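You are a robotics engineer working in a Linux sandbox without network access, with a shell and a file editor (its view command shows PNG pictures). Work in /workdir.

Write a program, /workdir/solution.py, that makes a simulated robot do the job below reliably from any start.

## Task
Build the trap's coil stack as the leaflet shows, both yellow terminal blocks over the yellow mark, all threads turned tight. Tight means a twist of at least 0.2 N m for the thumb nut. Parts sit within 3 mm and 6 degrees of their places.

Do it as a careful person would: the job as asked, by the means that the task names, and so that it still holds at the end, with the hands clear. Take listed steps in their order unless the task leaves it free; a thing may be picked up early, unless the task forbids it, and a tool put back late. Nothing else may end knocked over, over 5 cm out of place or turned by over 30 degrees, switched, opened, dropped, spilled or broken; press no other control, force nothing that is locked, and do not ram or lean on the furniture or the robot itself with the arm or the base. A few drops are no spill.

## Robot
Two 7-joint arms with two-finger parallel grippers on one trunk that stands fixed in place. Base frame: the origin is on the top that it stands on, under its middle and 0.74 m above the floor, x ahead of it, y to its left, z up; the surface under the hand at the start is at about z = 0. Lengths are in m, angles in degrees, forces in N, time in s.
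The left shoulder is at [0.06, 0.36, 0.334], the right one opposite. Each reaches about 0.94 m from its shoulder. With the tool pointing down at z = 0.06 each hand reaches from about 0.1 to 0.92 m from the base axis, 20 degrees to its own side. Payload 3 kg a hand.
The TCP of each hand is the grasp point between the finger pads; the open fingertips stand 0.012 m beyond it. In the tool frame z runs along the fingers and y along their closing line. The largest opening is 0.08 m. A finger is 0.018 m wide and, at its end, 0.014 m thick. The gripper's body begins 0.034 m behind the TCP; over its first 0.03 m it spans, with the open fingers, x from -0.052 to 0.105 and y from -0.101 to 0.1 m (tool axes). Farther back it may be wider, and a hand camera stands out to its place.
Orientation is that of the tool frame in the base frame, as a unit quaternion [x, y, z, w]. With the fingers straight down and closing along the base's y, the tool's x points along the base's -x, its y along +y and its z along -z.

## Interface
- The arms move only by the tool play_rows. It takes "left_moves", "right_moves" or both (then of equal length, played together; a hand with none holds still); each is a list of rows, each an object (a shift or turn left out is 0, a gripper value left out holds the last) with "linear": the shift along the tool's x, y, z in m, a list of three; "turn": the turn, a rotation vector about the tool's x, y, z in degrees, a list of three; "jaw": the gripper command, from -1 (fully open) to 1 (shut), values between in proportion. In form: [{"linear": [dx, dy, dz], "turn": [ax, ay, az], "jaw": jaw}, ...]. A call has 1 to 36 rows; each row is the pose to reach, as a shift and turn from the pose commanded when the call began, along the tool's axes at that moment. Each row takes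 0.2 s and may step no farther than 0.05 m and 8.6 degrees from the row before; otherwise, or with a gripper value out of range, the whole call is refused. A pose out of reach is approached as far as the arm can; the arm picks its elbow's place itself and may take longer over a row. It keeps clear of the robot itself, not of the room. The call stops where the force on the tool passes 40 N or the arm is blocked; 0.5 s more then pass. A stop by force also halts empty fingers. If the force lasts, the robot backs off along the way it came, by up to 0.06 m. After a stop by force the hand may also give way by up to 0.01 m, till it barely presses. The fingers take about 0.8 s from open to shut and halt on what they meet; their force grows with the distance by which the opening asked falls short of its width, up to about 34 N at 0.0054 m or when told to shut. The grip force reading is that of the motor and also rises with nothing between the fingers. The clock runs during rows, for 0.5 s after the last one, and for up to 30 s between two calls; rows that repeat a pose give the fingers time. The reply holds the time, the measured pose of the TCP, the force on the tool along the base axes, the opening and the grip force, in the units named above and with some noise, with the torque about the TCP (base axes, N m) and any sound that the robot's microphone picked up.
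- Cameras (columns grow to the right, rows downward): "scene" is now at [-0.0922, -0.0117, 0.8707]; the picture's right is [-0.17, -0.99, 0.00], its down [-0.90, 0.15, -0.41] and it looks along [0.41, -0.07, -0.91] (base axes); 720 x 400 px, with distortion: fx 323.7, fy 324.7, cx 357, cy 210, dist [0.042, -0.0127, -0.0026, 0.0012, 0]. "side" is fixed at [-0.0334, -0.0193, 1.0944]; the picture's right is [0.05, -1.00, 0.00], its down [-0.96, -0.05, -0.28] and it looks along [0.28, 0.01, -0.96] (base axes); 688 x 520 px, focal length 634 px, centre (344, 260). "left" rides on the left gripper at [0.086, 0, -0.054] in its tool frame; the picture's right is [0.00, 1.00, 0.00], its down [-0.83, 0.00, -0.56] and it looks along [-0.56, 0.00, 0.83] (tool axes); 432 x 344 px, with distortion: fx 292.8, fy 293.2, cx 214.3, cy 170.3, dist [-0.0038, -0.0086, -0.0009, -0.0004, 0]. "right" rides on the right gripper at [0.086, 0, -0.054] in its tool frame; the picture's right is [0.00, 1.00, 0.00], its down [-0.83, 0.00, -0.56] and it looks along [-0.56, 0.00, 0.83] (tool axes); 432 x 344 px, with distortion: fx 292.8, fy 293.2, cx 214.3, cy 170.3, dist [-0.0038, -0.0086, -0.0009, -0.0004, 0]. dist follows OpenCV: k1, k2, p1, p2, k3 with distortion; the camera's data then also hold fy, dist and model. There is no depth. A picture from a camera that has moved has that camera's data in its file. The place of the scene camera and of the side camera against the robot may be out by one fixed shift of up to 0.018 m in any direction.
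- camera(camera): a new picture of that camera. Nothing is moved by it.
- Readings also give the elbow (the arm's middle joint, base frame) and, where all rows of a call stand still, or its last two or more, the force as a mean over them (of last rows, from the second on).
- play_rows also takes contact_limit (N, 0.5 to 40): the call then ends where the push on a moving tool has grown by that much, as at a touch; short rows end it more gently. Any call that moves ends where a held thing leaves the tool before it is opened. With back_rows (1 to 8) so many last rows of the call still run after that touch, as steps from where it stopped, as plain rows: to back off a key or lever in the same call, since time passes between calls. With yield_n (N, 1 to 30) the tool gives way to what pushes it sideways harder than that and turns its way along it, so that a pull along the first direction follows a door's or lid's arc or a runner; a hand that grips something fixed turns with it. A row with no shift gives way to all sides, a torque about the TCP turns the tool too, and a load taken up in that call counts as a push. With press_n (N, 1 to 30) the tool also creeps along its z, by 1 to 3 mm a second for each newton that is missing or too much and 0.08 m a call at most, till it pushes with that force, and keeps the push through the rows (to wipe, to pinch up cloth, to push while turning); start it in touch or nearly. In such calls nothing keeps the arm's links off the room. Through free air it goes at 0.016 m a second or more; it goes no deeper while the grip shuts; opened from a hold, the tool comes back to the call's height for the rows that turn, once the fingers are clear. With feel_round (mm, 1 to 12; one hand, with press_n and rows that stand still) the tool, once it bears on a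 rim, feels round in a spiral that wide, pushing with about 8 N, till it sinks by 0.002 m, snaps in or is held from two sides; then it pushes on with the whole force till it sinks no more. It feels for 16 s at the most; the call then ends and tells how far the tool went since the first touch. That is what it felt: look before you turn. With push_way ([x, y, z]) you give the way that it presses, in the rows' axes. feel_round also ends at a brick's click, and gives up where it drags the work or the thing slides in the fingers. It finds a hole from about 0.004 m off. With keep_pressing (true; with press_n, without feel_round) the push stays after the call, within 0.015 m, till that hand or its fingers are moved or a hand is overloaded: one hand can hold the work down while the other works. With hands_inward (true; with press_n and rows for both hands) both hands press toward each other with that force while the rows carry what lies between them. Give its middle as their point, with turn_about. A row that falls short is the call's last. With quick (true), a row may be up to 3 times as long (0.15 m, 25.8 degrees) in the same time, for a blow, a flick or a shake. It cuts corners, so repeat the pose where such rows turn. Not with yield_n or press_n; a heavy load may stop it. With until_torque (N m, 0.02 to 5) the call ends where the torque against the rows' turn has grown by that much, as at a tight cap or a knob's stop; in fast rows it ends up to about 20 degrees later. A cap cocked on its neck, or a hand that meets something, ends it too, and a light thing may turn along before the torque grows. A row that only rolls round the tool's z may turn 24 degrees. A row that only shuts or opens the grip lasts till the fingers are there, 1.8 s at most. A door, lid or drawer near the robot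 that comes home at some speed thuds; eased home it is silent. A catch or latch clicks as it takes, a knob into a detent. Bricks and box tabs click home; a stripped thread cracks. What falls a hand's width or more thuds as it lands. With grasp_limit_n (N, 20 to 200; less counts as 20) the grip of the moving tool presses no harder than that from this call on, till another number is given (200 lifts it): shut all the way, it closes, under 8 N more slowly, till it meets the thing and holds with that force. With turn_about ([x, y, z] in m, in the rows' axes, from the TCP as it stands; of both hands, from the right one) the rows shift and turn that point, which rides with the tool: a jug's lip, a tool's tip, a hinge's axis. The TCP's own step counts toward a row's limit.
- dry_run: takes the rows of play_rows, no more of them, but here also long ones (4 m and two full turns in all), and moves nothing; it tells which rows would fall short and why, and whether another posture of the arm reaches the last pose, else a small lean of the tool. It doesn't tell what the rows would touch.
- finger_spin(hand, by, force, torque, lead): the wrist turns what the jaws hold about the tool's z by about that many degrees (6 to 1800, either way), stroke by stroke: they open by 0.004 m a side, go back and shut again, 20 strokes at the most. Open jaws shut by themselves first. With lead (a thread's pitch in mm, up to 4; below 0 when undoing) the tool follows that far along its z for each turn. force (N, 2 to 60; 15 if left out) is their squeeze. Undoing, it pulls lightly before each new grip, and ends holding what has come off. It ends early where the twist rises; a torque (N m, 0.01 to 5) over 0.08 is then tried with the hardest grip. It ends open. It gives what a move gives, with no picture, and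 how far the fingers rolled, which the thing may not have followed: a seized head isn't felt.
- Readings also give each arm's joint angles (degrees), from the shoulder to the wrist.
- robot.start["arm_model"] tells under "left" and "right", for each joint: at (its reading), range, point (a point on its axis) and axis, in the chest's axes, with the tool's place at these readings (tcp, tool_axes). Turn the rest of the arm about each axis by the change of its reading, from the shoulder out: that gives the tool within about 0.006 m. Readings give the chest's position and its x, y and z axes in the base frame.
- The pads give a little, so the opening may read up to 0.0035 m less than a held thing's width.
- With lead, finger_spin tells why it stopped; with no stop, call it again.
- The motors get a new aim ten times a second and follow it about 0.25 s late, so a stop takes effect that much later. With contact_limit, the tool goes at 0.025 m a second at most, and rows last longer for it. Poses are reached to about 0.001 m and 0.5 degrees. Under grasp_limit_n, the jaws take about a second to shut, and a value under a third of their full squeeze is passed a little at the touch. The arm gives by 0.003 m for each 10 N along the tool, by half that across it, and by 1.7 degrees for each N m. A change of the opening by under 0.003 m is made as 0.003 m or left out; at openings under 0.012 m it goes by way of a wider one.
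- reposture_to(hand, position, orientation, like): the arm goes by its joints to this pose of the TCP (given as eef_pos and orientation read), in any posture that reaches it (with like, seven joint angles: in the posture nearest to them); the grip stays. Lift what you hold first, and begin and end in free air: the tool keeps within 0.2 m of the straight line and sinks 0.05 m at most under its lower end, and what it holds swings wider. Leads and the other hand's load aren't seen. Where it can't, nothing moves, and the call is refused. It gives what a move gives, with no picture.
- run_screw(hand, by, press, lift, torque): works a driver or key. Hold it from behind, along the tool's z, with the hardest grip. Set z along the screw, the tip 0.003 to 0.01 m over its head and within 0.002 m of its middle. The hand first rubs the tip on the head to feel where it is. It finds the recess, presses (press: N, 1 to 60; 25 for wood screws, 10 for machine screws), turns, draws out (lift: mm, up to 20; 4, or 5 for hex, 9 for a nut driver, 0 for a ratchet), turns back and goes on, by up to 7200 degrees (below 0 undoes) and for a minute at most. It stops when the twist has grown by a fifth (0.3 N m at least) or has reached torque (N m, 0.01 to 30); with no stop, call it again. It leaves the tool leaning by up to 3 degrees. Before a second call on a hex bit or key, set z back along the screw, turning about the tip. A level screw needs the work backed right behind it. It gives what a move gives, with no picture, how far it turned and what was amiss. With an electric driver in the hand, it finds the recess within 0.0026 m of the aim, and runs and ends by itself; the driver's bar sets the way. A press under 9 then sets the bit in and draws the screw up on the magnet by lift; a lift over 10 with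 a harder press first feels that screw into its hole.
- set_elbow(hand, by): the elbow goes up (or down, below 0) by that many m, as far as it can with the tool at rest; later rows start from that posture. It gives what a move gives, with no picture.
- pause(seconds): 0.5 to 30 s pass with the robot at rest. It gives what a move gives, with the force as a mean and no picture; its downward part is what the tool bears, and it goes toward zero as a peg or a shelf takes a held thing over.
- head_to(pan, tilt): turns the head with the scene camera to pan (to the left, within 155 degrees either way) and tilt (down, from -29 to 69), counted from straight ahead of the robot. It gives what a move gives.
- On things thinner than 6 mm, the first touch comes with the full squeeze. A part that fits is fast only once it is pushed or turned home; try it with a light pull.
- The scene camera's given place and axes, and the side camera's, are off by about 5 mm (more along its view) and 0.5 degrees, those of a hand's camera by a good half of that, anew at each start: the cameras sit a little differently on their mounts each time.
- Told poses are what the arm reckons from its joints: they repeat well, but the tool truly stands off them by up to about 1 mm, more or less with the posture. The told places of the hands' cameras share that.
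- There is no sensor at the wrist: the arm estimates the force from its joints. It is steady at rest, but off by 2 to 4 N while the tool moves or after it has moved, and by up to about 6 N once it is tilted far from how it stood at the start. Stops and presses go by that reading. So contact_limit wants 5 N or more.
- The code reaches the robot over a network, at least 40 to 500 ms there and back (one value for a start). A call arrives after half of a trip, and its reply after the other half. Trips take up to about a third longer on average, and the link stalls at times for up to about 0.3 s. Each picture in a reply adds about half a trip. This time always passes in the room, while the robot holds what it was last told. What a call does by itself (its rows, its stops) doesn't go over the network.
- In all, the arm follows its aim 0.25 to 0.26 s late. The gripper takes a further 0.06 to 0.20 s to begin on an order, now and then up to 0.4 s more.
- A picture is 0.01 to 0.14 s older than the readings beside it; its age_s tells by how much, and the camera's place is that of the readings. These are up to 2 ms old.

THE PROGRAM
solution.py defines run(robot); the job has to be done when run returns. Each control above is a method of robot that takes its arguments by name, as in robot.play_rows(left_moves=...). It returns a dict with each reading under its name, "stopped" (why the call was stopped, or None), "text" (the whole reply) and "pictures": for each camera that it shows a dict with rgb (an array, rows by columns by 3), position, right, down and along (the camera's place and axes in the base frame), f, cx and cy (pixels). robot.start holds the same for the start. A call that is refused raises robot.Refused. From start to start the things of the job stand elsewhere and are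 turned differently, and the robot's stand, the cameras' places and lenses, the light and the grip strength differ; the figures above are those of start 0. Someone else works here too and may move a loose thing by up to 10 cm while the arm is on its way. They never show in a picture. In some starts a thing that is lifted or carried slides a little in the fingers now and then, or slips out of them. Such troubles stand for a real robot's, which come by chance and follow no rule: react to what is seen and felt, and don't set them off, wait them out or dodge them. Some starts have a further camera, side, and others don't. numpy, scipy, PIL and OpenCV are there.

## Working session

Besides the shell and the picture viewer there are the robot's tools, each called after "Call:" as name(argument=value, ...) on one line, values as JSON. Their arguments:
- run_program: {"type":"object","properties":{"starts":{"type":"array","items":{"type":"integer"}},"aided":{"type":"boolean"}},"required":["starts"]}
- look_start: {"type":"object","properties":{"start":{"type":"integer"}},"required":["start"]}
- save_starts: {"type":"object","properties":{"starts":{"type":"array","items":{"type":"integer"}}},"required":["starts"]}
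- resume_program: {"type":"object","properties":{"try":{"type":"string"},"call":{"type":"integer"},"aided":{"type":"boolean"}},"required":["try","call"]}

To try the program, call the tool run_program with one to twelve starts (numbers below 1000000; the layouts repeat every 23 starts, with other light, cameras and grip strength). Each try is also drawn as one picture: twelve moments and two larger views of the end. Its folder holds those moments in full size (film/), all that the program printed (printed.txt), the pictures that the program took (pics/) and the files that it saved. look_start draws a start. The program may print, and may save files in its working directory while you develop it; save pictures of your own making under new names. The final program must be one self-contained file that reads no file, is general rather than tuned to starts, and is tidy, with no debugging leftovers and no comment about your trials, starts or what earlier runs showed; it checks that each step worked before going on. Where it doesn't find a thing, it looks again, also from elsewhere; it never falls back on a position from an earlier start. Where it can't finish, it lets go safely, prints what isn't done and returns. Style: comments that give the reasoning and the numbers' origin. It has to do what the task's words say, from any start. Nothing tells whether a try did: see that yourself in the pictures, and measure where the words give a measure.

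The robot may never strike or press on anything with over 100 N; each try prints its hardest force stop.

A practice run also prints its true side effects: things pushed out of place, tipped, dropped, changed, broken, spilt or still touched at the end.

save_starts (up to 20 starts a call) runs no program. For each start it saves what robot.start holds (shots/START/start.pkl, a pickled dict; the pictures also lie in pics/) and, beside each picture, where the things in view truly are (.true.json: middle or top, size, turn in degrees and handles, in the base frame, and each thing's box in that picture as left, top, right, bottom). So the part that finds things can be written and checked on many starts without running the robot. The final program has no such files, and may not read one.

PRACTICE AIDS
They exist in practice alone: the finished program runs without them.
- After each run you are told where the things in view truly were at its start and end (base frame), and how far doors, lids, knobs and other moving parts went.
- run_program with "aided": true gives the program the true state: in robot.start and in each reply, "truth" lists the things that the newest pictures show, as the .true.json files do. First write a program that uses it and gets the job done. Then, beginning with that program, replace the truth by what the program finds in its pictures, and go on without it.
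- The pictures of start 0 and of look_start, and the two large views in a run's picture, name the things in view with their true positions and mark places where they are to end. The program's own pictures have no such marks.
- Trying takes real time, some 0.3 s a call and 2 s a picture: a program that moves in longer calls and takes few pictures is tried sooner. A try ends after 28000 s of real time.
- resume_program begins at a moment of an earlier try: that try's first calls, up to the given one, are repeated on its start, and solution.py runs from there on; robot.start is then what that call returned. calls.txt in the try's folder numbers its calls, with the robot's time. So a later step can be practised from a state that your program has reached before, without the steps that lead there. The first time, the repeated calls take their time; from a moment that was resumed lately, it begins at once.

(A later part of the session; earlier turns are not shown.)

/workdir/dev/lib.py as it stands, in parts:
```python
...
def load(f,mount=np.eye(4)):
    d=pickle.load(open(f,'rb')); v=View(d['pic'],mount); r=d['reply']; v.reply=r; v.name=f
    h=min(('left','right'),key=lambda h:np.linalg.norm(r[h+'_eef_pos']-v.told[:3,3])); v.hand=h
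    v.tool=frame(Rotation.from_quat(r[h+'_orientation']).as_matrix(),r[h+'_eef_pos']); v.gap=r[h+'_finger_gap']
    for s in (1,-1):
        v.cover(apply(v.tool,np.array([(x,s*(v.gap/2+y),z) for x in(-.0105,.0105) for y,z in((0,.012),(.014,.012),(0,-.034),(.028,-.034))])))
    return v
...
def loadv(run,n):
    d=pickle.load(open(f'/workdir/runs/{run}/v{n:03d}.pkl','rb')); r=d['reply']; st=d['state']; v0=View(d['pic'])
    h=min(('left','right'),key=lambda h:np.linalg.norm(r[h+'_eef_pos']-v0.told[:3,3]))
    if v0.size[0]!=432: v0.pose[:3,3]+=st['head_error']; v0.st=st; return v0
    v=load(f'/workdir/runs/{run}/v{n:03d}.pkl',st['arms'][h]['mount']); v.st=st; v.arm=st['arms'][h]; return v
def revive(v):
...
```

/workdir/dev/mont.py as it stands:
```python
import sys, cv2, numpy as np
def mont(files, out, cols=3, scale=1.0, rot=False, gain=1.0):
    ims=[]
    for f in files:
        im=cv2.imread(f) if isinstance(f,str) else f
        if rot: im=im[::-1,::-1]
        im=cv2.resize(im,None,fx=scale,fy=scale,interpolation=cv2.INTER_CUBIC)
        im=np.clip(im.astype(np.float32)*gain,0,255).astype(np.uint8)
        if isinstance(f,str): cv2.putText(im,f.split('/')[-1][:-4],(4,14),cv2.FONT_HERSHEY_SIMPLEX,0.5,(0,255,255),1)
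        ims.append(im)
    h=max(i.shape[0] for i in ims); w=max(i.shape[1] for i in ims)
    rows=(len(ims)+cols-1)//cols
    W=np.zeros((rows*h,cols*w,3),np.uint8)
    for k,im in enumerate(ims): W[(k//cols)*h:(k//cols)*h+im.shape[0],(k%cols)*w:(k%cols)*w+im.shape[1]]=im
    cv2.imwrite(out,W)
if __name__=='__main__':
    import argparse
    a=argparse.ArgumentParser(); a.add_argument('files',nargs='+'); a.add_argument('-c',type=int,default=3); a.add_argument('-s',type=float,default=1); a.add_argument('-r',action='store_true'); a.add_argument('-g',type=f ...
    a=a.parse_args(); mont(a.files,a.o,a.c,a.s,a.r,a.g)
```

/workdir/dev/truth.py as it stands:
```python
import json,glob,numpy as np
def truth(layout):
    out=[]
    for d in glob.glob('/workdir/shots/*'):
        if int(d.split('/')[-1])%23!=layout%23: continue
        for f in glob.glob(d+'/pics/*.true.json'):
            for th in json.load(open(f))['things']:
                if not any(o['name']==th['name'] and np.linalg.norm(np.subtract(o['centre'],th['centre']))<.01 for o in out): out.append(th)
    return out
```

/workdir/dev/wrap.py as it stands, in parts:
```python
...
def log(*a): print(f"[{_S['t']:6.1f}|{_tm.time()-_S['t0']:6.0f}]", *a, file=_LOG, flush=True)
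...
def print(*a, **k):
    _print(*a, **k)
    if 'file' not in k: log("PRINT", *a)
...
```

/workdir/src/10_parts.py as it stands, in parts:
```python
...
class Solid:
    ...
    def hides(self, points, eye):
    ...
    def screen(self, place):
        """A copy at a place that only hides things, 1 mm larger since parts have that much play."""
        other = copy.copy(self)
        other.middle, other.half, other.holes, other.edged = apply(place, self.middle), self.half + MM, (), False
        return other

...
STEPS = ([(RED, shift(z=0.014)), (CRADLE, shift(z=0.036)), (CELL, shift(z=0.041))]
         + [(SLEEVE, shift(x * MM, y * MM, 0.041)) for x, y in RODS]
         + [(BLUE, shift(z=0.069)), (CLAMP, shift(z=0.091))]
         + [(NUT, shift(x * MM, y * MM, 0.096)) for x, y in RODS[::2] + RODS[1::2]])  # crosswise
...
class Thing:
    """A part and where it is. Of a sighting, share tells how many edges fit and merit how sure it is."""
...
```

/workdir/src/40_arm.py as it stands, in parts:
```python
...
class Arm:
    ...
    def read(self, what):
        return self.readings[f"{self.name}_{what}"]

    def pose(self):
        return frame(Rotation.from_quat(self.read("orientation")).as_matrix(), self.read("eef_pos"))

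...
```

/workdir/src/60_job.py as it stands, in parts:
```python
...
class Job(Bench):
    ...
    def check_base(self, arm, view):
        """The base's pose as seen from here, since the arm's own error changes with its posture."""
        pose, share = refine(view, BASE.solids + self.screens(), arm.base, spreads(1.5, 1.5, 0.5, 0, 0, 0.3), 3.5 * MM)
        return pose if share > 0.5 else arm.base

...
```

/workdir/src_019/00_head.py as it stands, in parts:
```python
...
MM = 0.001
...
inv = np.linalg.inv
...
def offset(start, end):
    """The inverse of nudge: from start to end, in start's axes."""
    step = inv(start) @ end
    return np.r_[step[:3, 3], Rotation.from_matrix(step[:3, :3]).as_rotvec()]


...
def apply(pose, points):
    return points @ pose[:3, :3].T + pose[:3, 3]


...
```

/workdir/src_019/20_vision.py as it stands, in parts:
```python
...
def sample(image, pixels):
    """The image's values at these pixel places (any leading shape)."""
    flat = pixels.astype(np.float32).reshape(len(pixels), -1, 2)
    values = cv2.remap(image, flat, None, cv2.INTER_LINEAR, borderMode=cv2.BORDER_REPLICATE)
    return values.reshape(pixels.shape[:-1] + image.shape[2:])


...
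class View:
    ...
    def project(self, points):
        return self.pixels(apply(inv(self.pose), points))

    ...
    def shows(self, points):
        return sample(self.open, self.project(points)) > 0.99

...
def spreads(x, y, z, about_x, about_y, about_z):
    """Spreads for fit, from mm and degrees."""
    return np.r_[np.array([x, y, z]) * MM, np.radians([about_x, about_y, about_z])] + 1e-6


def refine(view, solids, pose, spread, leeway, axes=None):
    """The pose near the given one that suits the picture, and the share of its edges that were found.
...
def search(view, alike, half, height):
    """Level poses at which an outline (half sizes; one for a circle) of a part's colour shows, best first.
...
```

View /tmp/g.png

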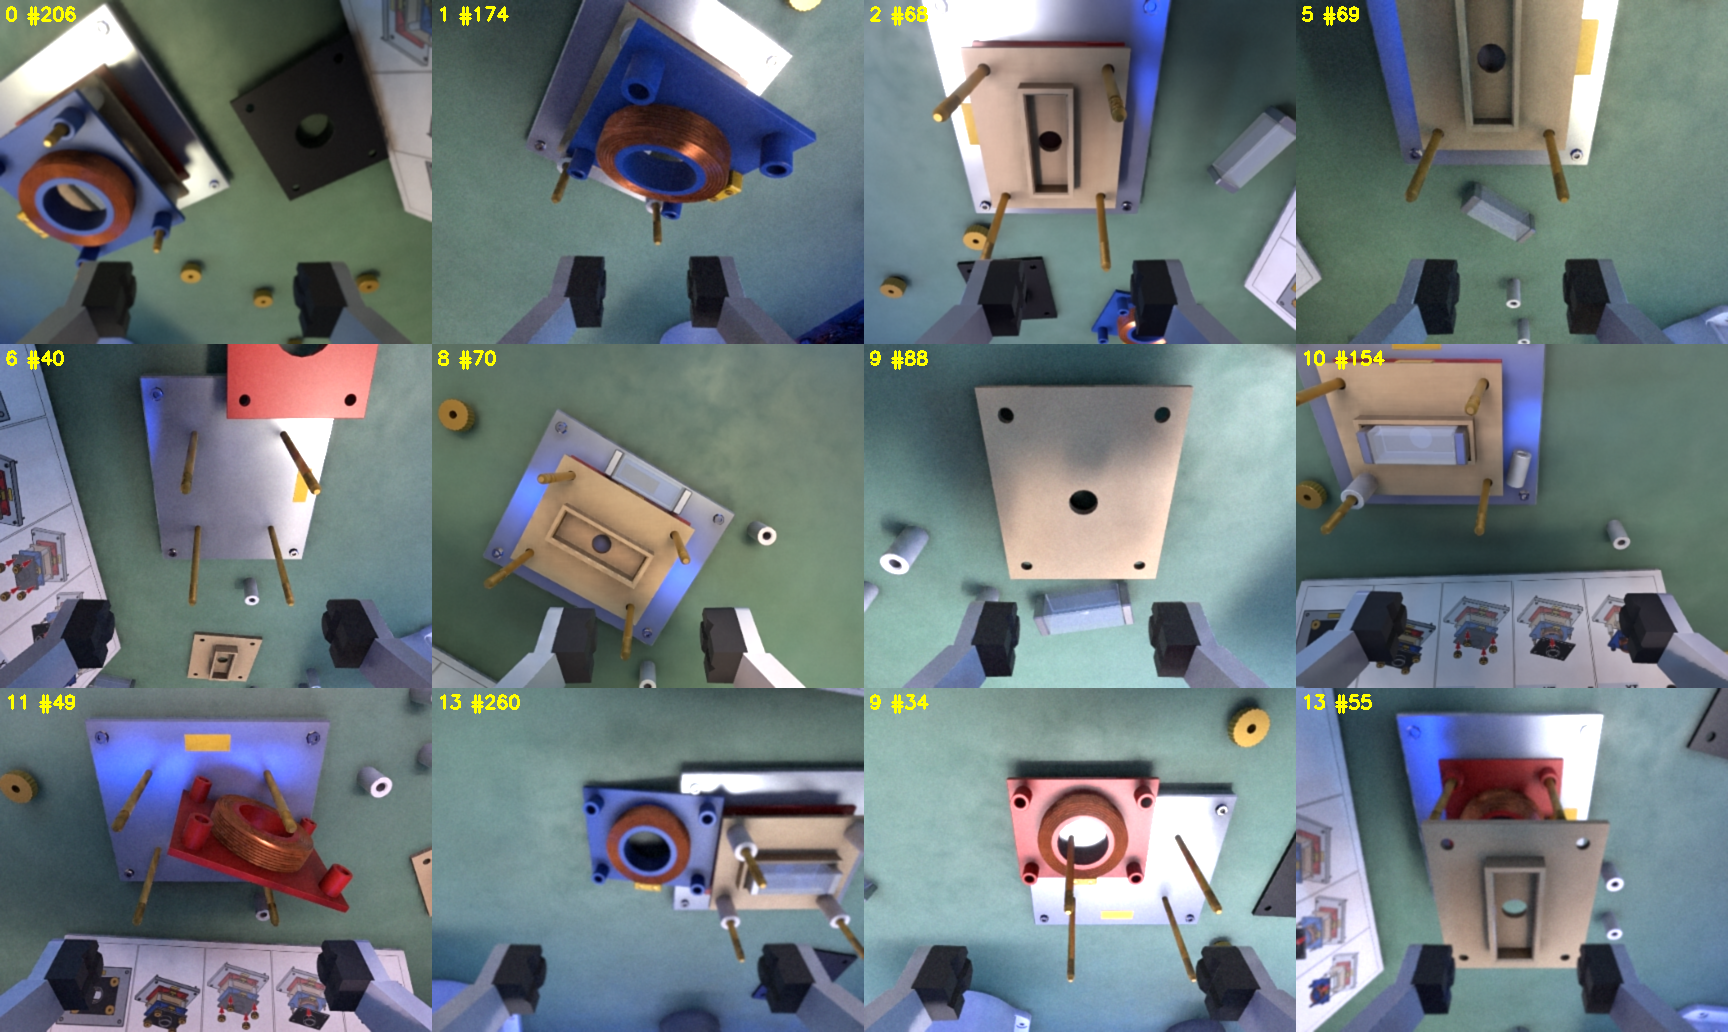

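```bash
cd /workdir/dev; cat > t_sits.py <<'EOF'
exec(open('lib.py').read())
import re
class A: pass
def feats(j,v,part,built):
    a=A(); a.base=v.arm['base']; j.built=built
    base=j.check_base(a,v); place=base@part.pose; kind=part.kind
    sp=spreads(0.7,0.7,2,0.5,0.5,0.5)
    p0,s0=refine(v,kind.solids,place,sp,3*MM)
    scr=[s.screen(inv(part.pose)@b.pose) for b in built for s in b.kind.solids]
    for s in scr: s.half=s.half-MM*1.0
    p1,s1=refine(v,kind.solids+scr,place,sp,3*MM)
    e=offset(place,p1)
    suits=np.exp(-(((v.tints-kind.tint)/kind.spread)**2).sum(2)/4).astype(np.float32)
    top=kind.solids[0]
    g=np.array(list(itertools.product(np.linspace(-.9,.9,15),np.linspace(-.9,.9,15),[1])))*top.half+top.middle
    eye=apply(inv(p1),v.pose[:3,3])
    ok=~np.any([s.hides(g,eye) for s in kind.solids+scr],0)
    if top.round: ok&=np.hypot(*g[:,:2].T)<top.half[0]
    for h in top.holes: ok&=np.hypot(*(g-h.middle)[:,:2].T)>h.half[0]
    g=apply(p1,g[ok]); g=g[v.shows(g)]
    col=sample(suits,v.project(g)).mean() if len(g)>3 else np.nan
    t=np.median(sample(v.tints,v.project(g)),0) if len(g)>3 else np.full(3,np.nan)
    return [s0,s1,np.linalg.norm(e[:3])*1e3,col,*t]
out=[]
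runs=sorted(glob.glob('/workdir/runs/019_*')+glob.glob('/workdir/runs/020_*'))[int(sys.argv[1])::2]
for d in runs:
    r=os.path.basename(d); L=open(d+'/log.txt').read().split('\n')
    for i,l in enumerate(L):
        if 'refine sits' in l and ('choose_pick' in L[i+1] or 'stack is' in ''.join(L[i:i+8])) :
            n=int(re.search(r'#(\d+)',L[i-2])[1]); v=loadv(r,n); j=revive(v); k=len(j.built); built=list(j.built)
            part=Thing(*STEPS[k]); out.append((r,n,part.kind.name,1,feats(j,v,part,built)))
            if k<12:
                nx=Thing(*STEPS[k+1]); out.append((r,n,nx.kind.name,0,feats(j,v,nx,built+[part])))
pickle.dump(out,open(f'/tmp/sits{sys.argv[1]}.pkl','wb'))
EOF
(python t_sits.py 0 &); python t_sits.py 1; sleep 15; cat > t_sits2.py <<'EOF'
import pickle,numpy as np
np.set_printoptions(precision=2,suppress=True,linewidth=200)
o=pickle.load(open('/tmp/sits0.pkl','rb'))+pickle.load(open('/tmp/sits1.pkl','rb'))
for k in dict.fromkeys(x[2] for x in o):
    for y in (1,0):
        F=np.array([x[4] for x in o if x[2]==k and x[3]==y])
        if len(F): print(f'{k:14}',y,len(F),*[f'{n}:'+str(np.nanpercentile(F[:,c],[0,10,50,90,100])) for c,n in enumerate(['s0','s1','err','col'])])
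EOF
python t_sits2.py
```

```text
red coil       1 23 s0:[0.77 0.79 0.82 0.85 0.86] s1:[0.77 0.79 0.82 0.85 0.86] err:[0.39 0.51 0.78 0.96 1.23] col:[0.59 0.62 0.67 0.82 0.84]
cell cradle    1 22 s0:[0.72 0.75 0.78 0.81 0.83] s1:[0.72 0.75 0.78 0.81 0.83] err:[0.04 0.13 0.69 0.92 1.07] col:[0.13 0.77 0.83 0.87 0.88]
cell cradle    0 23 s0:[0.28 0.3  0.34 0.4  0.45] s1:[0.28 0.3  0.34 0.4  0.45] err:[0.54 1.16 2.32 2.94 3.14] col:[0.04 0.05 0.2  0.22 0.24]
glass cell     1 22 s0:[0.69 0.74 0.8  0.85 0.87] s1:[0.69 0.72 0.82 0.9  0.94] err:[0.3  0.55 0.93 1.82 2.12] col:[0.21 0.85 0.88 0.91 0.92]
glass cell     0 22 s0:[0.41 0.42 0.55 0.6  0.62] s1:[0.4  0.49 0.56 0.62 0.7 ] err:[0.96 1.45 2.81 3.57 4.32] col:[0.08 0.08 0.1  0.12 0.29]
spacer sleeve  1 81 s0:[0.65 0.77 0.84 0.89 0.91] s1:[0.65 0.77 0.84 0.89 0.91] err:[0.12 0.27 0.53 1.04 1.58] col:[0.03 0.65 0.73 0.77 0.87]
spacer sleeve  0 81 s0:[0.   0.   0.24 0.36 0.47] s1:[0.   0.   0.24 0.36 0.47] err:[0.   0.   0.57 1.25 2.37] col:[0.11 0.19 0.24 0.5  0.7 ]
blue coil      1 19 s0:[0.73 0.77 0.8  0.82 0.82] s1:[0.73 0.77 0.8  0.82 0.82] err:[0.02 0.31 0.47 0.82 1.19] col:[0.42 0.48 0.5  0.78 0.8 ]
blue coil      0 22 s0:[0.16 0.18 0.25 0.34 0.66] s1:[0.16 0.18 0.25 0.34 0.66] err:[0.13 0.36 1.41 2.73 3.04] col:[0.06 0.09 0.16 0.22 0.23]
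clamp plate    1 22 s0:[0.65 0.7  0.78 0.84 0.88] s1:[0.65 0.7  0.78 0.84 0.88] err:[0.21 0.4  0.65 0.89 1.29] col:[0.22 0.28 0.48 0.61 0.72]
clamp plate    0 19 s0:[0.22 0.24 0.3  0.37 0.4 ] s1:[0.22 0.24 0.3  0.37 0.4 ] err:[0.3  0.53 0.86 1.45 2.9 ] col:[0.12 0.13 0.22 0.27 0.31]
thumb nut      1 82 s0:[0.76 0.82 0.88 0.93 0.96] s1:[0.76 0.82 0.88 0.93 0.96] err:[0.13 0.29 0.9  1.66 2.05] col:[0.61 0.67 0.86 0.94 0.97]
thumb nut      0 82 s0:[0.   0.   0.12 0.41 0.62] s1:[0.   0.   0.12 0.41 0.62] err:[0.   0.   0.49 1.77 2.84] col:[0.09 0.11 0.18 0.29 0.36]
```

```bash
cd /workdir; ls; wc -l src/*; cat build.sh; ls runs | tail -30
```

```text
build.sh
dev
pics
runs
shots
solution.py
src
src_019
start0
  107 src/00_head.py
  190 src/10_parts.py
  358 src/20_vision.py
  279 src/30_kin.py
  127 src/40_arm.py
  243 src/50_bench.py
  442 src/60_job.py
 1746 total
#!/bin/sh
# ./build.sh [extra dev files]  |  ./build.sh final
cd /workdir
if [ "$1" = final ]; then cat src/*.py > solution.py; else cat src/*.py dev/wrap.py "$@" > solution.py; fi
python -m py_compile solution.py && rm -rf __pycache__; wc -l solution.py
019_start129
019_start130
019_start132
019_start133
019_start134
019_start135
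020_start118
020_start119
020_start120
020_start121
020_start122
020_start124
020_start125
020_start127
020_start128
020_start135
020_start136
020_start137
021_start0
021_start1
021_start10
021_start11
021_start13
021_start2
021_start4
021_start5
021_start6
021_start7
021_start8
021_start9
```

```bash
cd /workdir; cat src/00_head.py src/10_parts.py src/20_vision.py
```

```text
"""Builds the trap's coil stack on its four rods."""
import collections
import copy
import functools
import itertools
import math

import cv2
import numpy as np
from scipy.optimize import least_squares
from scipy.spatial.transform import Rotation

MM = 0.001


class Trouble(Exception):
    """A step did not work; the text says what was seen or felt."""


class Refusal(Trouble):
    """The robot would not take a call, and nothing has moved."""


# ---------------------------------------------------------------- poses (4 x 4 matrices)

inv = np.linalg.inv


def frame(axes, origin=(0, 0, 0)):
    pose = np.eye(4)
    pose[:3, :3], pose[:3, 3] = axes, origin
    return pose


def spin(axis, radians):
    """Rotation matrices about x, y or z, for one angle or an array of them."""
    k = "xyz".index(axis)
    i, j = (k + 1) % 3, (k + 2) % 3
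    out = np.zeros(np.shape(radians) + (3, 3))
    out[..., i, i] = out[..., j, j] = np.cos(radians)
    out[..., j, i] = np.sin(radians)
    out[..., i, j] = -out[..., j, i]
    out[..., k, k] = 1
    return out


def shift(x=0.0, y=0.0, z=0.0):
    return frame(np.eye(3), (x, y, z))


def turn(axis, degrees):
    return frame(spin(axis, math.radians(degrees)))


def level(x, y, z, yaw):
    return shift(x, y, z) @ turn("z", yaw)


def nudge(six):
    """The pose for a shift (m) and a rotation vector (radians)."""
    return frame(cv2.Rodrigues(np.array(six[3:], float))[0], six[:3])


def offset(start, end):
    """The inverse of nudge: from start to end, in start's axes."""
    step = inv(start) @ end
    return np.r_[step[:3, 3], Rotation.from_matrix(step[:3, :3]).as_rotvec()]


def size_of(way):
    """An offset as one length, with its turn counted at 0.1 m from the axis."""
    return np.linalg.norm(way * [1, 1, 1, 0.1, 0.1, 0.1])


def raised(pose, height):
    return shift(z=height) @ pose


def at_height(pose, height):
    return raised(pose, height - pose[2, 3])


def apply(pose, points):
    return points @ pose[:3, :3].T + pose[:3, 3]


def heading(pose):
    return math.degrees(math.atan2(pose[1, 0] - pose[0, 1], pose[0, 0] + pose[1, 1]))


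def slant(pose):
    """Degrees between a pose's z axis and the upright."""
    return math.degrees(math.acos(min(1.0, max(-1.0, pose[2, 2]))))


def apart(a, b):
    """Level distance between two poses."""
    return math.hypot(*(a[:2, 3] - b[:2, 3]))


def wrap(degrees, period=360):
    return (degrees + period / 2) % period - period / 2


# Fingers down, closing along y, the hand's camera looking along x.
DOWN = turn("y", 180)


# ---------------------------------------------------------------- the parts
# Sizes are in mm and were measured from close pictures of the parts. Each part's frame lies in
# the middle of its underside, with x along its length; terminal blocks and the mark are at -y.

class Solid:
    """An upright box (size: length and width) or cylinder (size: radius), with holes in it."""

    def __init__(self, x, y, size, low, high, holes=()):
        self.edged = True
        self.round = np.isscalar(size)
        self.middle = np.array([x, y, (low + high) / 2]) * MM
        self.half = np.array([*([size, size] if self.round else np.divide(size, 2)), (high - low) / 2]) * MM
        self.holes = holes

    def edges(self, eye, spacing):
        """Points along the edges that an eye may see, and the edges' directions there."""
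        def line(a, b):
            length = np.linalg.norm(b - a)
            share = np.linspace(0, 1, 3 + int(length / spacing))[1:-1, None]
            return self.middle + a + share * (b - a), np.tile((b - a) / length, (len(share), 1))

        up = np.array([0, 0, self.half[2]])
        if self.round:
            radius = self.half[0]
            angle = np.linspace(0, 2 * np.pi, 10 + int(6 * radius / spacing), endpoint=False)
            ring = spin("z", angle)
            pieces = [(self.middle + ring[:, :, 0] * radius + end, ring[:, :, 1]) for end in (up, -up)]
            dx, dy = (eye - self.middle)[:2]
            grazing = math.acos(radius / max(math.hypot(dx, dy), radius))
            posts = spin("z", math.atan2(dy, dx) + np.array([grazing, -grazing]))[:, :, 0] * radius
        else:
            posts = np.array([(1, 1, 0), (-1, 1, 0), (-1, -1, 0), (1, -1, 0)]) * self.half
            pieces = [line(posts[k - 1] + end, posts[k] + end) for k in range(4) for end in (up, -up)]
        return pieces + [line(post - up, post + up) for post in posts]

    def crossing(self, points, ways):
        """How far along each ray it enters and leaves this solid."""
        points = points - self.middle
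        ways = np.where(np.abs(ways) < 1e-9, 1e-9, ways)
        enter = (-np.sign(ways) * self.half - points) / ways
        leave = (np.sign(ways) * self.half - points) / ways
        if self.round:
            a, b = (ways[:, :2] ** 2).sum(1), (points * ways)[:, :2].sum(1)
            root = np.sqrt(np.maximum(b * b - a * ((points[:, :2] ** 2).sum(1) - self.half[0] ** 2), 0))
            enter[:, :2], leave[:, :2] = ((-b - root) / a)[:, None], ((-b + root) / a)[:, None]
        return enter.max(1), leave.min(1)

    def hides(self, points, eye):
        ways = eye - points
        ways /= np.linalg.norm(ways, axis=1)[:, None]
        enter, leave = self.crossing(points, ways)
        enter = np.maximum(enter, 0)
        hidden = leave - enter > 0.3 * MM
        for hole in self.holes:
            first, last = hole.crossing(points, ways)
            hidden &= (first > enter + 0.1 * MM) | (last < leave - 0.1 * MM)
        return hidden

    def screen(self, place):
        """A copy at a place that only hides things, 1 mm larger since parts have that much play."""
        other = copy.copy(self)
        other.middle, other.half, other.holes, other.edged = apply(place, self.middle), self.half + MM, (), False
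        return other

    def corners(self):
        return self.middle + np.array(list(itertools.product((-1, 1), repeat=3))) * self.half


def outline(solids, eye, spacing):
    """The points on the edges of these solids that the eye does see, and their directions."""
    pieces = [piece for solid in solids if solid.edged
              for each in (solid, *solid.holes) for piece in each.edges(eye, spacing)]
    points, ways = (np.vstack(part) for part in zip(*pieces))
    seen = ~np.any([solid.hides(points, eye) for solid in solids], axis=0)
    return points[seen], ways[seen]


RODS = [(47, 36), (-47, 36), (-47, -36), (47, -36)]
BASE_TOP, ROD_TOP = 14, 108


def tube(x, y, outer, inner, low, high):
    return Solid(x, y, outer, low, high, [Solid(x, y, inner, low, high)])


def plate(hole, middle_hole):
    holes = [Solid(x, y, hole, 0, 5) for x, y in RODS] + [Solid(0, 0, middle_hole, 0, 5)]
    return Solid(0, 0, (118, 96), 0, 5, holes)


class Kind:
    """One kind of part.

    solids: its shape; the first of them gives the outline by which it is searched for.
    tint: its colour against the mat round it, as (log R/G, log B/G, log G), and the spread of that.
    period: the turn (degrees) after which it looks the same; 0 for a round part.
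    grip: the hand's turns against the part, the width that the jaws read on it (mm), and the
        height on the part (mm) down to which the fingertips go.
    yellow: where its terminal block or mark is."""

    def __init__(self, name, solids, tint, spread, period, grip=((), 0, 0), count=1, yellow=None):
        self.name, self.solids, self.period, self.count, self.yellow = name, solids, period, count, yellow
        self.tint, self.spread = np.array(tint), np.array(spread)
        self.hand_turns, self.width, self.tips = grip[0], grip[1] * MM, grip[2] * MM
        self.opening = min(self.width + 15 * MM, 0.08)
        self.corners = np.vstack([solid.corners() for solid in solids])
        self.half = np.abs(self.corners).max(0) * [1, 1, 0.5]
        self.radius = math.hypot(*self.half[:2]) if period else self.half[0]
        self.small = self.radius < 0.05
        first = solids[0]
        # The ways in which it may rest: the pose, the outline's half sizes and the outline's height.
        self.rests = [(np.eye(4), first.half[:1 if first.round else 2], first.middle[2] + first.half[2])]


ANY_TURN = range(0, 360, 15)
# The base plate's rim is bevelled, so its outline lies 2 mm under its top; the rods' tips taper.
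BASE = Kind("base", [Solid(0, 0, (180, 150), 0, BASE_TOP - 2), Solid(0, -59, (34, 12), BASE_TOP, BASE_TOP + 0.1),
                     *(Solid(x, y, 2.9, BASE_TOP, ROD_TOP - 3.5) for x, y in RODS)],
            (0.15, 0.35, 0.3), (0.15, 0.45, 0.9), 360, yellow=(0, -59, BASE_TOP))
# A coil is taken across its winding, between the bosses and clear of the terminal block.
COIL = [plate(4.1, 21), tube(0, 0, 37.5, 21, 5, 20), tube(0, 0, 36.2, 21, 20, 22), tube(0, 0, 25.5, 21, 22, 22.1),
        Solid(0, -43.3, (26, 8.4), 5, 16.5), *(tube(x, y, 6.9, 4.1, 5, 22) for x, y in RODS)]
COIL_GRIP = ((90, 270, 78, 102, 258, 282), 74, 6.5)
RED = Kind("red coil", COIL, (1.2, 0.05, -0.8), (0.45, 0.5, 0.7), 360, COIL_GRIP, yellow=(0, -44, 16))
BLUE = Kind("blue coil", COIL, (-0.18, 0.72, -0.45), (0.22, 0.3, 0.6), 360, COIL_GRIP, yellow=(0, -44, 16))
CRADLE = Kind("cell cradle", [plate(3.5, 7.8), Solid(0, 0, (79.4, 31.5), 5, 16, [Solid(0, 0, (72, 24.5), 5, 16)])],
              (0.37, -0.1, 0.1), (0.12, 0.17, 0.5), 180, ((0, 180), 31, 6.5))
CLAMP = Kind("clamp plate", [plate(3.7, 16), tube(0, 0, 20.3, 16, 5, 19.5)],
             (0.22, 0.15, -0.75), (0.16, 0.32, 0.45), 180, (ANY_TURN, 40, 6.5))
# The cell is 70 mm long with its chamfered caps. It is held above the 11 mm that go into the pocket.
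CELL = Kind("glass cell", [Solid(0, 0, (58, 22), 0, 22), *(Solid(x, 0, (5.2, 20.4), 0, 22) for x in (-31.6, 31.6))],
            (0.13, 0.3, 0.3), (0.1, 0.25, 0.55), 180, ((0, 180), 21.5, 12.5))
# A sleeve is held by its top, since the rod comes through it toward the palm.
SLEEVE = Kind("spacer sleeve", [tube(0, 0, 8, 3.9, 0, 27.6)], (0.2, 0.15, 0.25), (0.1, 0.15, 0.55), 0,
              (ANY_TURN, 15, 18.5), count=4)
SLEEVE.rests.append((shift(-0.014, 0, 0.008) @ turn("y", 90), np.array([0.014, 0.008]), 0.008))
NUT = Kind("thumb nut", [tube(0, 0, 12.5, 3.1, 5, 15), tube(0, 0, 7.7, 3.1, 0, 5)],
           (0.42, -0.5, 0.1), (0.18, 0.3, 0.7), 0, (ANY_TURN, 25, 4), count=4)
NUT.rests += [(shift(-0.01, 0, 0.0125) @ turn("y", 90), np.array([0.005, 0.0125]), 0.0125),
              (shift(z=0.015) @ turn("y", 180), np.array([0.0125]), 0.01)]
KINDS = [RED, BLUE, CRADLE, CLAMP, CELL, NUT, SLEEVE]  # the large ones first

# The leaflet's steps 2 to 8: each part and its place on the base.
STEPS = ([(RED, shift(z=0.014)), (CRADLE, shift(z=0.036)), (CELL, shift(z=0.041))]
         + [(SLEEVE, shift(x * MM, y * MM, 0.041)) for x, y in RODS]
         + [(BLUE, shift(z=0.069)), (CLAMP, shift(z=0.091))]
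         + [(NUT, shift(x * MM, y * MM, 0.096)) for x, y in RODS[::2] + RODS[1::2]])  # crosswise

# The leaflet itself: a board that leans back by 30 degrees from its lower edge.
LEAFLET = [Solid(0, 151.5, (420, 303), -1, 0)]
LEAFLET_LEAN = turn("x", 60)

# The base is fixed to the bench, and so tells where the room is: the wall, the duct along it, and
# the ruler and the tape measure at its foot, all with a margin.
WALL = [Solid(0, 915, (4000, 1000), 0, 2000), Solid(0, 885, (4000, 1000), 270, 2000)]
TOOLS = [Solid(-450, 345, (340, 70), 0, 5), Solid(535, 350, 55, 0, 75)]


class Thing:
    """A part and where it is. Of a sighting, share tells how many edges fit and merit how sure it is."""

    def __init__(self, kind, pose, share=0.0, merit=0.0):
        self.kind, self.pose, self.share, self.merit = kind, pose, share, merit

    def middle(self):
        return self.pose @ shift(z=self.kind.half[2])

    def holds(self, other):
        """Whether the other's middle lies within this part's outline."""
        return (np.abs(offset(self.middle(), other.middle())[:2]) < self.kind.half[:2] + 2 * MM).all()

    def upright(self):
        return slant(self.pose) < 45

    def lying(self):
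        return 45 <= slant(self.pose) < 135

    def lowest(self):
        """The height of its lowest point."""
        up = np.abs(self.pose[2, :3])
        return min(apply(self.pose, solid.middle)[2] - solid.half[2] * up[2]
                   - (solid.half[0] * math.hypot(*up[:2]) if solid.round else solid.half[:2] @ up[:2])
                   for solid in self.kind.solids)

    def footing(self):
        """The level pose under its middle, with x along its length."""
        along = self.pose[:, 2 if self.lying() else 0]
        return level(*self.middle()[:2, 3], self.lowest(), math.degrees(math.atan2(along[1], along[0])))


# ---------------------------------------------------------------- seeing

NEAREST = 0.01  # what is nearer to a camera than this is out of its view


def sample(image, pixels):
    """The image's values at these pixel places (any leading shape)."""
    flat = pixels.astype(np.float32).reshape(len(pixels), -1, 2)
    values = cv2.remap(image, flat, None, cv2.INTER_LINEAR, borderMode=cv2.BORDER_REPLICATE)
    return values.reshape(pixels.shape[:-1] + image.shape[2:])


def blur(image, sigma):
    return cv2.GaussianBlur(image, (0, 0), sigma)


def edge_field(image, faint):
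    """Each pixel's edge as a vector of twice its direction, near 1 long wherever it is not faint.

    So an edge counts the same whatever its contrast and whichever side is the brighter."""
    dx, dy = (cv2.Sobel(image, cv2.CV_32F, *order, scale=1 / 8) for order in ((1, 0), (0, 1)))
    field = np.dstack([(dx * dx - dy * dy).sum(2), 2 * (dx * dy).sum(2)])
    return field / ((dx * dx + dy * dy).sum(2) + faint ** 2)[..., None]


class View:
    """A picture and its camera. mount is the error in the camera's told place, once known."""

    def __init__(self, picture, mount=np.eye(4)):
        self.image = blur(picture["rgb"].astype(np.float32), 0.6)
        self.size = np.array(self.image.shape[1::-1])
        self.focal = np.array([picture["f"], picture.get("fy", picture["f"])])
        self.centre = np.array([picture["cx"], picture["cy"]])
        self.lens = np.array(picture.get("dist", np.zeros(5)), float)
        axes = np.stack([picture[name] for name in ("right", "down", "along")], 1)
        self.told = frame(Rotation.from_matrix(axes).as_matrix(), picture["position"])
        self.pose = self.told @ mount
        self.open = np.zeros(self.image.shape[:2], np.float32)  # 1 where nothing known is in the way
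        self.open[3:-3, 3:-3] = 1
        self.logs = np.log(self.image + 4)
        self.colour = self.logs @ np.array([[1, 0, 0], [-1, -1, 1], [0, 1, 0]], np.float32)

    def pixels(self, points):
        """Where points given in the camera's own frame show (OpenCV's lens model, kept to where it holds)."""
        plain = points[..., :2] / np.maximum(points[..., 2:], NEAREST)
        x, y = np.moveaxis(np.clip(plain, -1.3, 1.3), -1, 0)
        k1, k2, p1, p2, k3 = self.lens
        r2 = x * x + y * y
< truncated lines 347-404 >
...          interpolation=cv2.INTER_AREA)
        small = blur(small, 2) + 0.02 * blur(small, 8) + 1e-4 * small.mean((0, 1))
        return self.colour - cv2.resize(small[..., :3] / (small[..., 3:] + 1e-12), tuple(self.size))

    def strange(self):
        """From 0 on the mat to 1 on other things. Brightness counts least, because of shadows."""
        return np.clip(np.linalg.norm(self.tints * np.float32([16, 7, 2.5]), axis=2) - 1, 0, 1)

    def edges_near(self, pose, solids, window):
        """For points on a shape's edges, the picture's strongest edge within a window (pixels).

        Gives the points, where their edges are, the normals there, and which have an edge at all.
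        The pose is that of the shape in the camera's frame."""
        eye = inv(pose)[:3, 3]
        points, ways = outline(solids, eye, 7 * np.linalg.norm(eye) / self.focal[0])
        at = self.pixels(apply(pose, points))
        along = self.pixels(apply(pose, points + ways * 1e-4)) - at
        length = np.linalg.norm(along, axis=1)
        usable = (sample(self.open, at) > 0.99) & (length > 0.3 * np.median(length))  # not seen end-on
        if not usable.any():
            return points[usable], at[usable], at[usable], usable[usable]
        points, at, along = points[usable], at[usable], (along / (length[:, None] + 1e-12))[usable]
        normal = along[:, ::-1] * [1, -1]
        steps = np.arange(-window - 1, window + 1.01, 0.25)
        lines = at[:, None] + steps[:, None] * normal[:, None]
        profile = sum(sample(self.image, lines + k * along[:, None]) for k in (-1, 0, 1)) / 3
        slope, steps = np.linalg.norm(profile[:, 4:] - profile[:, :-4], axis=2), steps[2:-2]
        peak = (slope[:, 1:-1] >= slope[:, 2:]) & (slope[:, 1:-1] >= slope[:, :-2])
        merit = peak * slope[:, 1:-1] * np.exp(-(steps[1:-1] / window) ** 2)
        rows, best = np.arange(len(points)), merit.argmax(1) + 1
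        before, top, after = (slope[rows, best + k] for k in (-1, 0, 1))
        place = steps[best] + 0.125 * (before - after) / np.minimum(before - 2 * top + after, -1e-6)
        clear = peak.any(1) & (top > 1.5 + 0.03 * profile.mean((1, 2)))  # above the picture's grain
        return points, at + place[:, None] * normal, normal, clear


def fit(views, solids, placing, spread, window):
    """Finds the numbers for which a shape's edges lie best on the edges in the pictures.

    placing(numbers, view) is the shape's pose in that camera's frame; the numbers are expected
    to be 0, give or take spread. Gives them, and the share of edge points that then have an edge
    within a pixel."""
    spread = np.array(spread, float)
    numbers = np.zeros(len(spread))
    for width in np.geomspace(max(window, 2), 1.5, 6):
        matches = [view.edges_near(placing(numbers, view), solids, width) for view in views]
        clear = np.concatenate([match[3] for match in matches])
        if clear.sum() < 8:
            return numbers, 0.0

        def misses(trial):
            return np.concatenate([((view.pixels(apply(placing(trial, view), points)) - at) * normal).sum(1)
                                   for view, (points, at, normal, _) in zip(views, matches)])[clear]

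        miss = misses(numbers)
        slopes = np.stack([(misses(numbers + step) - miss) / 0.01 for step in np.diag(spread) * 0.01], 1)
        change = np.zeros(len(spread))
        for _ in range(5):  # least squares with Cauchy weights, so that stray edges count little
            weight = 1 / (1 + ((miss + slopes @ change) / (width / 3)) ** 2) / (width / 2) ** 2
            change = -np.linalg.solve(slopes.T * weight @ slopes + np.eye(len(spread)),
                                      slopes.T * weight @ miss + numbers / spread)
        numbers = numbers + change * spread
    return numbers, (np.abs(misses(numbers)) < 1).sum() / len(clear)


def spreads(x, y, z, about_x, about_y, about_z):
    """Spreads for fit, from mm and degrees."""
    return np.r_[np.array([x, y, z]) * MM, np.radians([about_x, about_y, about_z])] + 1e-6


def refine(view, solids, pose, spread, leeway, axes=None):
    """The pose near the given one that suits the picture, and the share of its edges that were found.

    Edges are sought up to leeway (m) away. The spreads count in the frame axes, or in the pose's own."""
    axes = pose if axes is None else axes
    before, after = inv(view.pose) @ axes, inv(axes) @ pose
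    window = leeway * view.focal[0] / np.linalg.norm((before @ after)[:3, 3])
    numbers, share = fit([view], solids, lambda six, _: before @ nudge(six) @ after, spread, window)
    return axes @ nudge(numbers) @ after, share


def search(view, alike, half, height):
    """Level poses at which an outline (half sizes; one for a circle) of a part's colour shows, best first.

    The picture is redrawn from above on the outline's plane, and there the outline is tried at
    every place and turn: edges along it, the colour inside it and not round it."""
    cell = float(max(max(half) / 22, (view.pose[2, 3] - height) / view.focal[0], 0.8 * MM))
    border = view.on_plane(np.array(list(itertools.product((0, 0.5, 1), repeat=2))) * view.size, height)[:, :2]
    reach = 1.8 * view.pose[2, 3]  # up to 60 degrees aslant
    low, high = np.clip([border.min(0), border.max(0)], view.pose[:2, 3] - reach, view.pose[:2, 3] + reach)
    margin = int(1.15 * np.linalg.norm(half) / cell) + 6
    xs, ys = (np.arange(a - margin * cell, b + margin * cell, cell) for a, b in zip(low, high))
    pixels = view.project(np.dstack([*np.meshgrid(xs, ys), np.full((len(ys), len(xs)), height)]))
    shown = sample(view.open, pixels)
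    tinted = sample(alike, pixels) * shown
    # Only where there is some of the colour is the costly part done.
    some = cv2.blur(tinted, (int(1.6 * min(half) / cell),) * 2) > 0.15
    _, _, boxes, _ = cv2.connectedComponentsWithStats(cv2.dilate(some.astype(np.uint8), np.ones((5, 5))))
    grid = np.dstack(np.meshgrid(*[np.arange(-margin, margin + 1) * cell] * 2))
    yaws = np.arange(0, 180, math.degrees(2.5 * cell / max(half))) if len(half) == 2 else [0]
    stencils = [stencil(grid @ spin("z", math.radians(yaw))[:2, :2], half, cell, yaw) for yaw in yaws]
    found = []
    for left, top, width, depth, _ in boxes[1:]:
        left, top = max(left - margin, 0), max(top - margin, 0)
        area = np.s_[top:top + depth + 2 * margin, left:left + width + 2 * margin]
        if min(shown[area].shape) <= 2 * margin:
            continue
        layers = np.dstack([edge_field(sample(view.logs, pixels[area]), 0.03) * shown[area][..., None], tinted[area]])
        scores = np.array([cv2.matchTemplate(layers, each, cv2.TM_CCORR) for each in stencils])
        best = scores.max(0)
        peaks = (best == cv2.dilate(best, np.ones((9, 9)))) & (best > 0.5)
        for row, column in np.argwhere(peaks):
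            pose = level(xs[left + margin + column], ys[top + margin + row], 0, yaws[scores[:, row, column].argmax()])
            found.append((best[row, column], pose))
    return [pose for _, pose in sorted(found, key=lambda each: -each[0])]


def stencil(grid, half, cell, yaw):
    """Weights for edge_field and likeness that score about 2 on a perfect outline."""
    if len(half) == 1:
        outside, facing = np.linalg.norm(grid, axis=2) - half[0], np.arctan2(grid[..., 1], grid[..., 0])
    else:
        beyond = np.abs(grid) - half
        outside, facing = beyond.max(2), beyond.argmax(2) * np.pi / 2 + math.radians(yaw)
    rim = np.exp(-(outside / (1.2 * cell)) ** 2)
    inside = (outside < 0) & (outside > -0.5 * min(half))
    around = (outside > 2 * cell) & (outside < 6 * cell)
    return np.dstack([np.cos(2 * facing) * rim / rim.sum(), np.sin(2 * facing) * rim / rim.sum(),
                      inside / inside.sum() - 0.7 * around / around.sum()]).astype(np.float32)


def likeness(view, kind, lenient):
    """From 0 to 1, how well each pixel's colour suits the kind.

    Small parts are of metal or glass and mirror what is round them. So from close by, where
    their shape tells enough, it pays to be lenient: any colour but the mat's counts for something."""
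    suits = np.exp(-(((view.tints - kind.tint) / kind.spread) ** 2).sum(2) / 4)
    least = 0.45 if lenient else 0
    return ((least + (1 - least) * suits) * view.strange).astype(np.float32)


def resemblance(view, kind, pose, alike, amiss):
    """From 0 to 1: the part's colour shows on it, nothing amiss round it, and enough of it is in view."""
    eye = apply(inv(pose), view.pose[:3, 3])
    rim = view.project(apply(pose, outline(kind.solids, eye, 0.004)[0]))
    margin = 3 + 0.1 * np.ptp(rim, axis=0).max()
    pixels = np.dstack(np.meshgrid(*np.linspace(rim.min(0) - margin, rim.max(0) + margin, 48).T))
    behind = apply(inv(pose), view.on_plane(pixels, -0.03))
    hit = np.array([solid.hides(behind, eye).reshape(48, 48) for solid in kind.solids])
    shown, body = sample(view.open, pixels) > 0.99, hit.any(0)
    wide, narrow = (cv2.dilate(body.astype(np.uint8), np.ones((size, size))) for size in (9, 3))
    own, around = hit[0] & ~hit[1:].any(0) & shown, (wide > narrow) & shown
    if own.sum() < 10 or around.sum() < 10 or shown[body].mean() < 0.65:
        return 0.0
    return sample(alike, pixels)[own].mean() * (1 - sample(amiss, pixels)[around].mean())


def best_fit(view, kind, starts, spread, leeways, axes=None):
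    """The best of several fits, each from another pose or with another leeway."""
    return max((refine(view, kind.solids, start, spread, leeway, axes) for start in starts for leeway in leeways),
               key=lambda each: each[1])


def right_way_round(view, kind, pose):
    """An outline leaves two turns, and the yellow patch tells them apart. Gives None if it does not."""
    turns = [pose, pose @ turn("z", 180)]
    patch = (np.array(kind.yellow) + np.outer(range(-8, 9, 2), (1, 0, 0))) * MM
    spots = np.array([apply(each, patch) for each in turns])
    yellowness = np.median(-sample(view.tints, view.project(spots))[..., 1], 1)
    yellowness[view.shows(spots).mean(1) < 0.7] = 0.25  # out of sight: between yes and no
    return turns[yellowness.argmax()] if abs(yellowness[0] - yellowness[1]) > 0.15 else None


def candidates(view, kind, toppled=False):
    """Where a part of this kind may lie on the table; with toppled, also on its side or its head."""
    alike = likeness(view, kind, lenient=kind.small and view.pose[2, 3] < 0.22)
    for rest, half, height in kind.rests if toppled else kind.rests[:1]:
        for footing in search(view, alike, half, height)[:kind.count + 2]:
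            footing = right_way_round(view, kind, footing) if kind.yellow else footing
            if footing is not None:
                pose, share = best_fit(view, kind, [footing @ rest], spreads(4, 4, 0, 0, 0, 5 * (len(half) - 1)),
                                       [3 * MM] if kind.small else [3 * MM, 7 * MM], footing)
                # From aslant a toppled part looks much like a standing one, which is the likelier.
                odds = 1 if slant(rest) < 45 else 0.85
                yield Thing(kind, pose, share, odds * share * resemblance(view, kind, pose, alike, view.strange))


def perched(view, kind):
    """Where a dropped part may have come to rest on other things, at any height up to the rods' tips.

    Its size in the picture tells how high it is. A long part may lean, so its fit starts from many leans."""
    alike = likeness(view, kind, lenient=False)
    leans = [turn("z", way) @ turn("x", lean) @ turn("z", -way)
             for lean, ways in ((0, 1), (11, 6), (24, 10)) for way in np.arange(ways) * 360 / ways]
    spread = spreads(10, 10, 12, *[8 if kind.period else 1] * 2, 5)
    for floor, (rest, half, height) in itertools.product((0.01, 0.04, 0.07, 0.1), kind.rests):
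        for footing in search(view, alike, half, floor + height)[:4 if kind.small else 1]:
            footing = raised(footing, floor)
            starts = [footing @ lean @ rest for lean in (leans if kind.period else leans[:1])]
            pose, _ = best_fit(view, kind, starts, spread, [0.1 * kind.radius + 2 * MM], footing)
            pose = right_way_round(view, kind, pose) if kind.yellow else pose
            if pose is not None:
                pose, share = refine(view, kind.solids, pose, spread, 2.5 * MM, footing)
                if share > 0.5:
                    yield Thing(kind, pose, share, 0.75 * share * resemblance(view, kind, pose, alike, alike / 2))


def sightings(view, things, expected=()):
    """Those candidates that are real. Where they overlap, plates win, and then merit.

    Odd light can spoil a part's colour, so where one is expected its edges are enough."""
    found, taken = [], np.zeros(view.open.shape, bool)
    for thing in sorted(things, key=lambda each: (each.kind.small and each.lowest() < 3 * MM, -each.merit)):
        due = any(each.kind is thing.kind and apart(each.pose, thing.pose) < 0.015 for each in expected)
        if thing.merit > 0.22 or due and thing.merit > 0.05 and thing.share > 0.6:
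            patch = view.patch(apply(thing.pose, thing.kind.solids[0].corners()))
            if taken[patch].mean() < 0.25:
                found.append(thing)
                taken |= patch
    return found


def find_leaflet(view):
    """The level pose of the leaflet's lower edge, or None.

    Every place and turn before the robot is tried: the board's outline has to lie on edges,
    with mat in front of it and none on it."""
    field, mat = blur(edge_field(view.logs, 0.04), 2.5), blur(view.mat, 2)
    points, ways = outline(LEAFLET, np.array([0, 0.16, 1]), 0.035)
    points, ahead = apply(LEAFLET_LEAN, points), apply(LEAFLET_LEAN, points + ways * 0.01)
    across = np.linspace(-0.2, 0.2, 9)
    before = np.c_[across, np.full(9, -0.02), np.zeros(9)]
    board = apply(LEAFLET_LEAN, np.array([(x, y, 0) for x in across for y in (0.02, 0.1)]))
    places = np.array(list(itertools.product(np.arange(0.2, 0.75, 0.01), np.arange(-0.45, 0.45, 0.012), [0])))
    best = (-1, None)
    for yaw in range(-155, -24, 2):
        def seen(where, some):
            return view.project(where[:, None] + apply(turn("z", yaw), some))

        likely = places[sample(mat, seen(places, before)).mean(1) - sample(mat, seen(places, board)).mean(1) > 0.6]
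        if len(likely):
            at = seen(likely, points)
            dx, dy = np.moveaxis(seen(likely, ahead) - at, 2, 0)
            facing = 2 * np.arctan2(dx, -dy)
            score = (sample(field, at) * np.dstack([np.cos(facing), np.sin(facing)])).sum(2).mean(1)
            best = max(best, (score.max(), level(*likely[score.argmax()], yaw)), key=lambda each: each[0])
    if best[1] is None:
        return None
    pose, share = refine(view, LEAFLET, best[1] @ LEAFLET_LEAN, spreads(15, 15, 5, 1.5, 0.5, 3), 0.02, best[1])
    edge = pose @ inv(LEAFLET_LEAN)
    return level(*edge[:2, 3], 0, heading(edge)) if share > 0.45 else None
```

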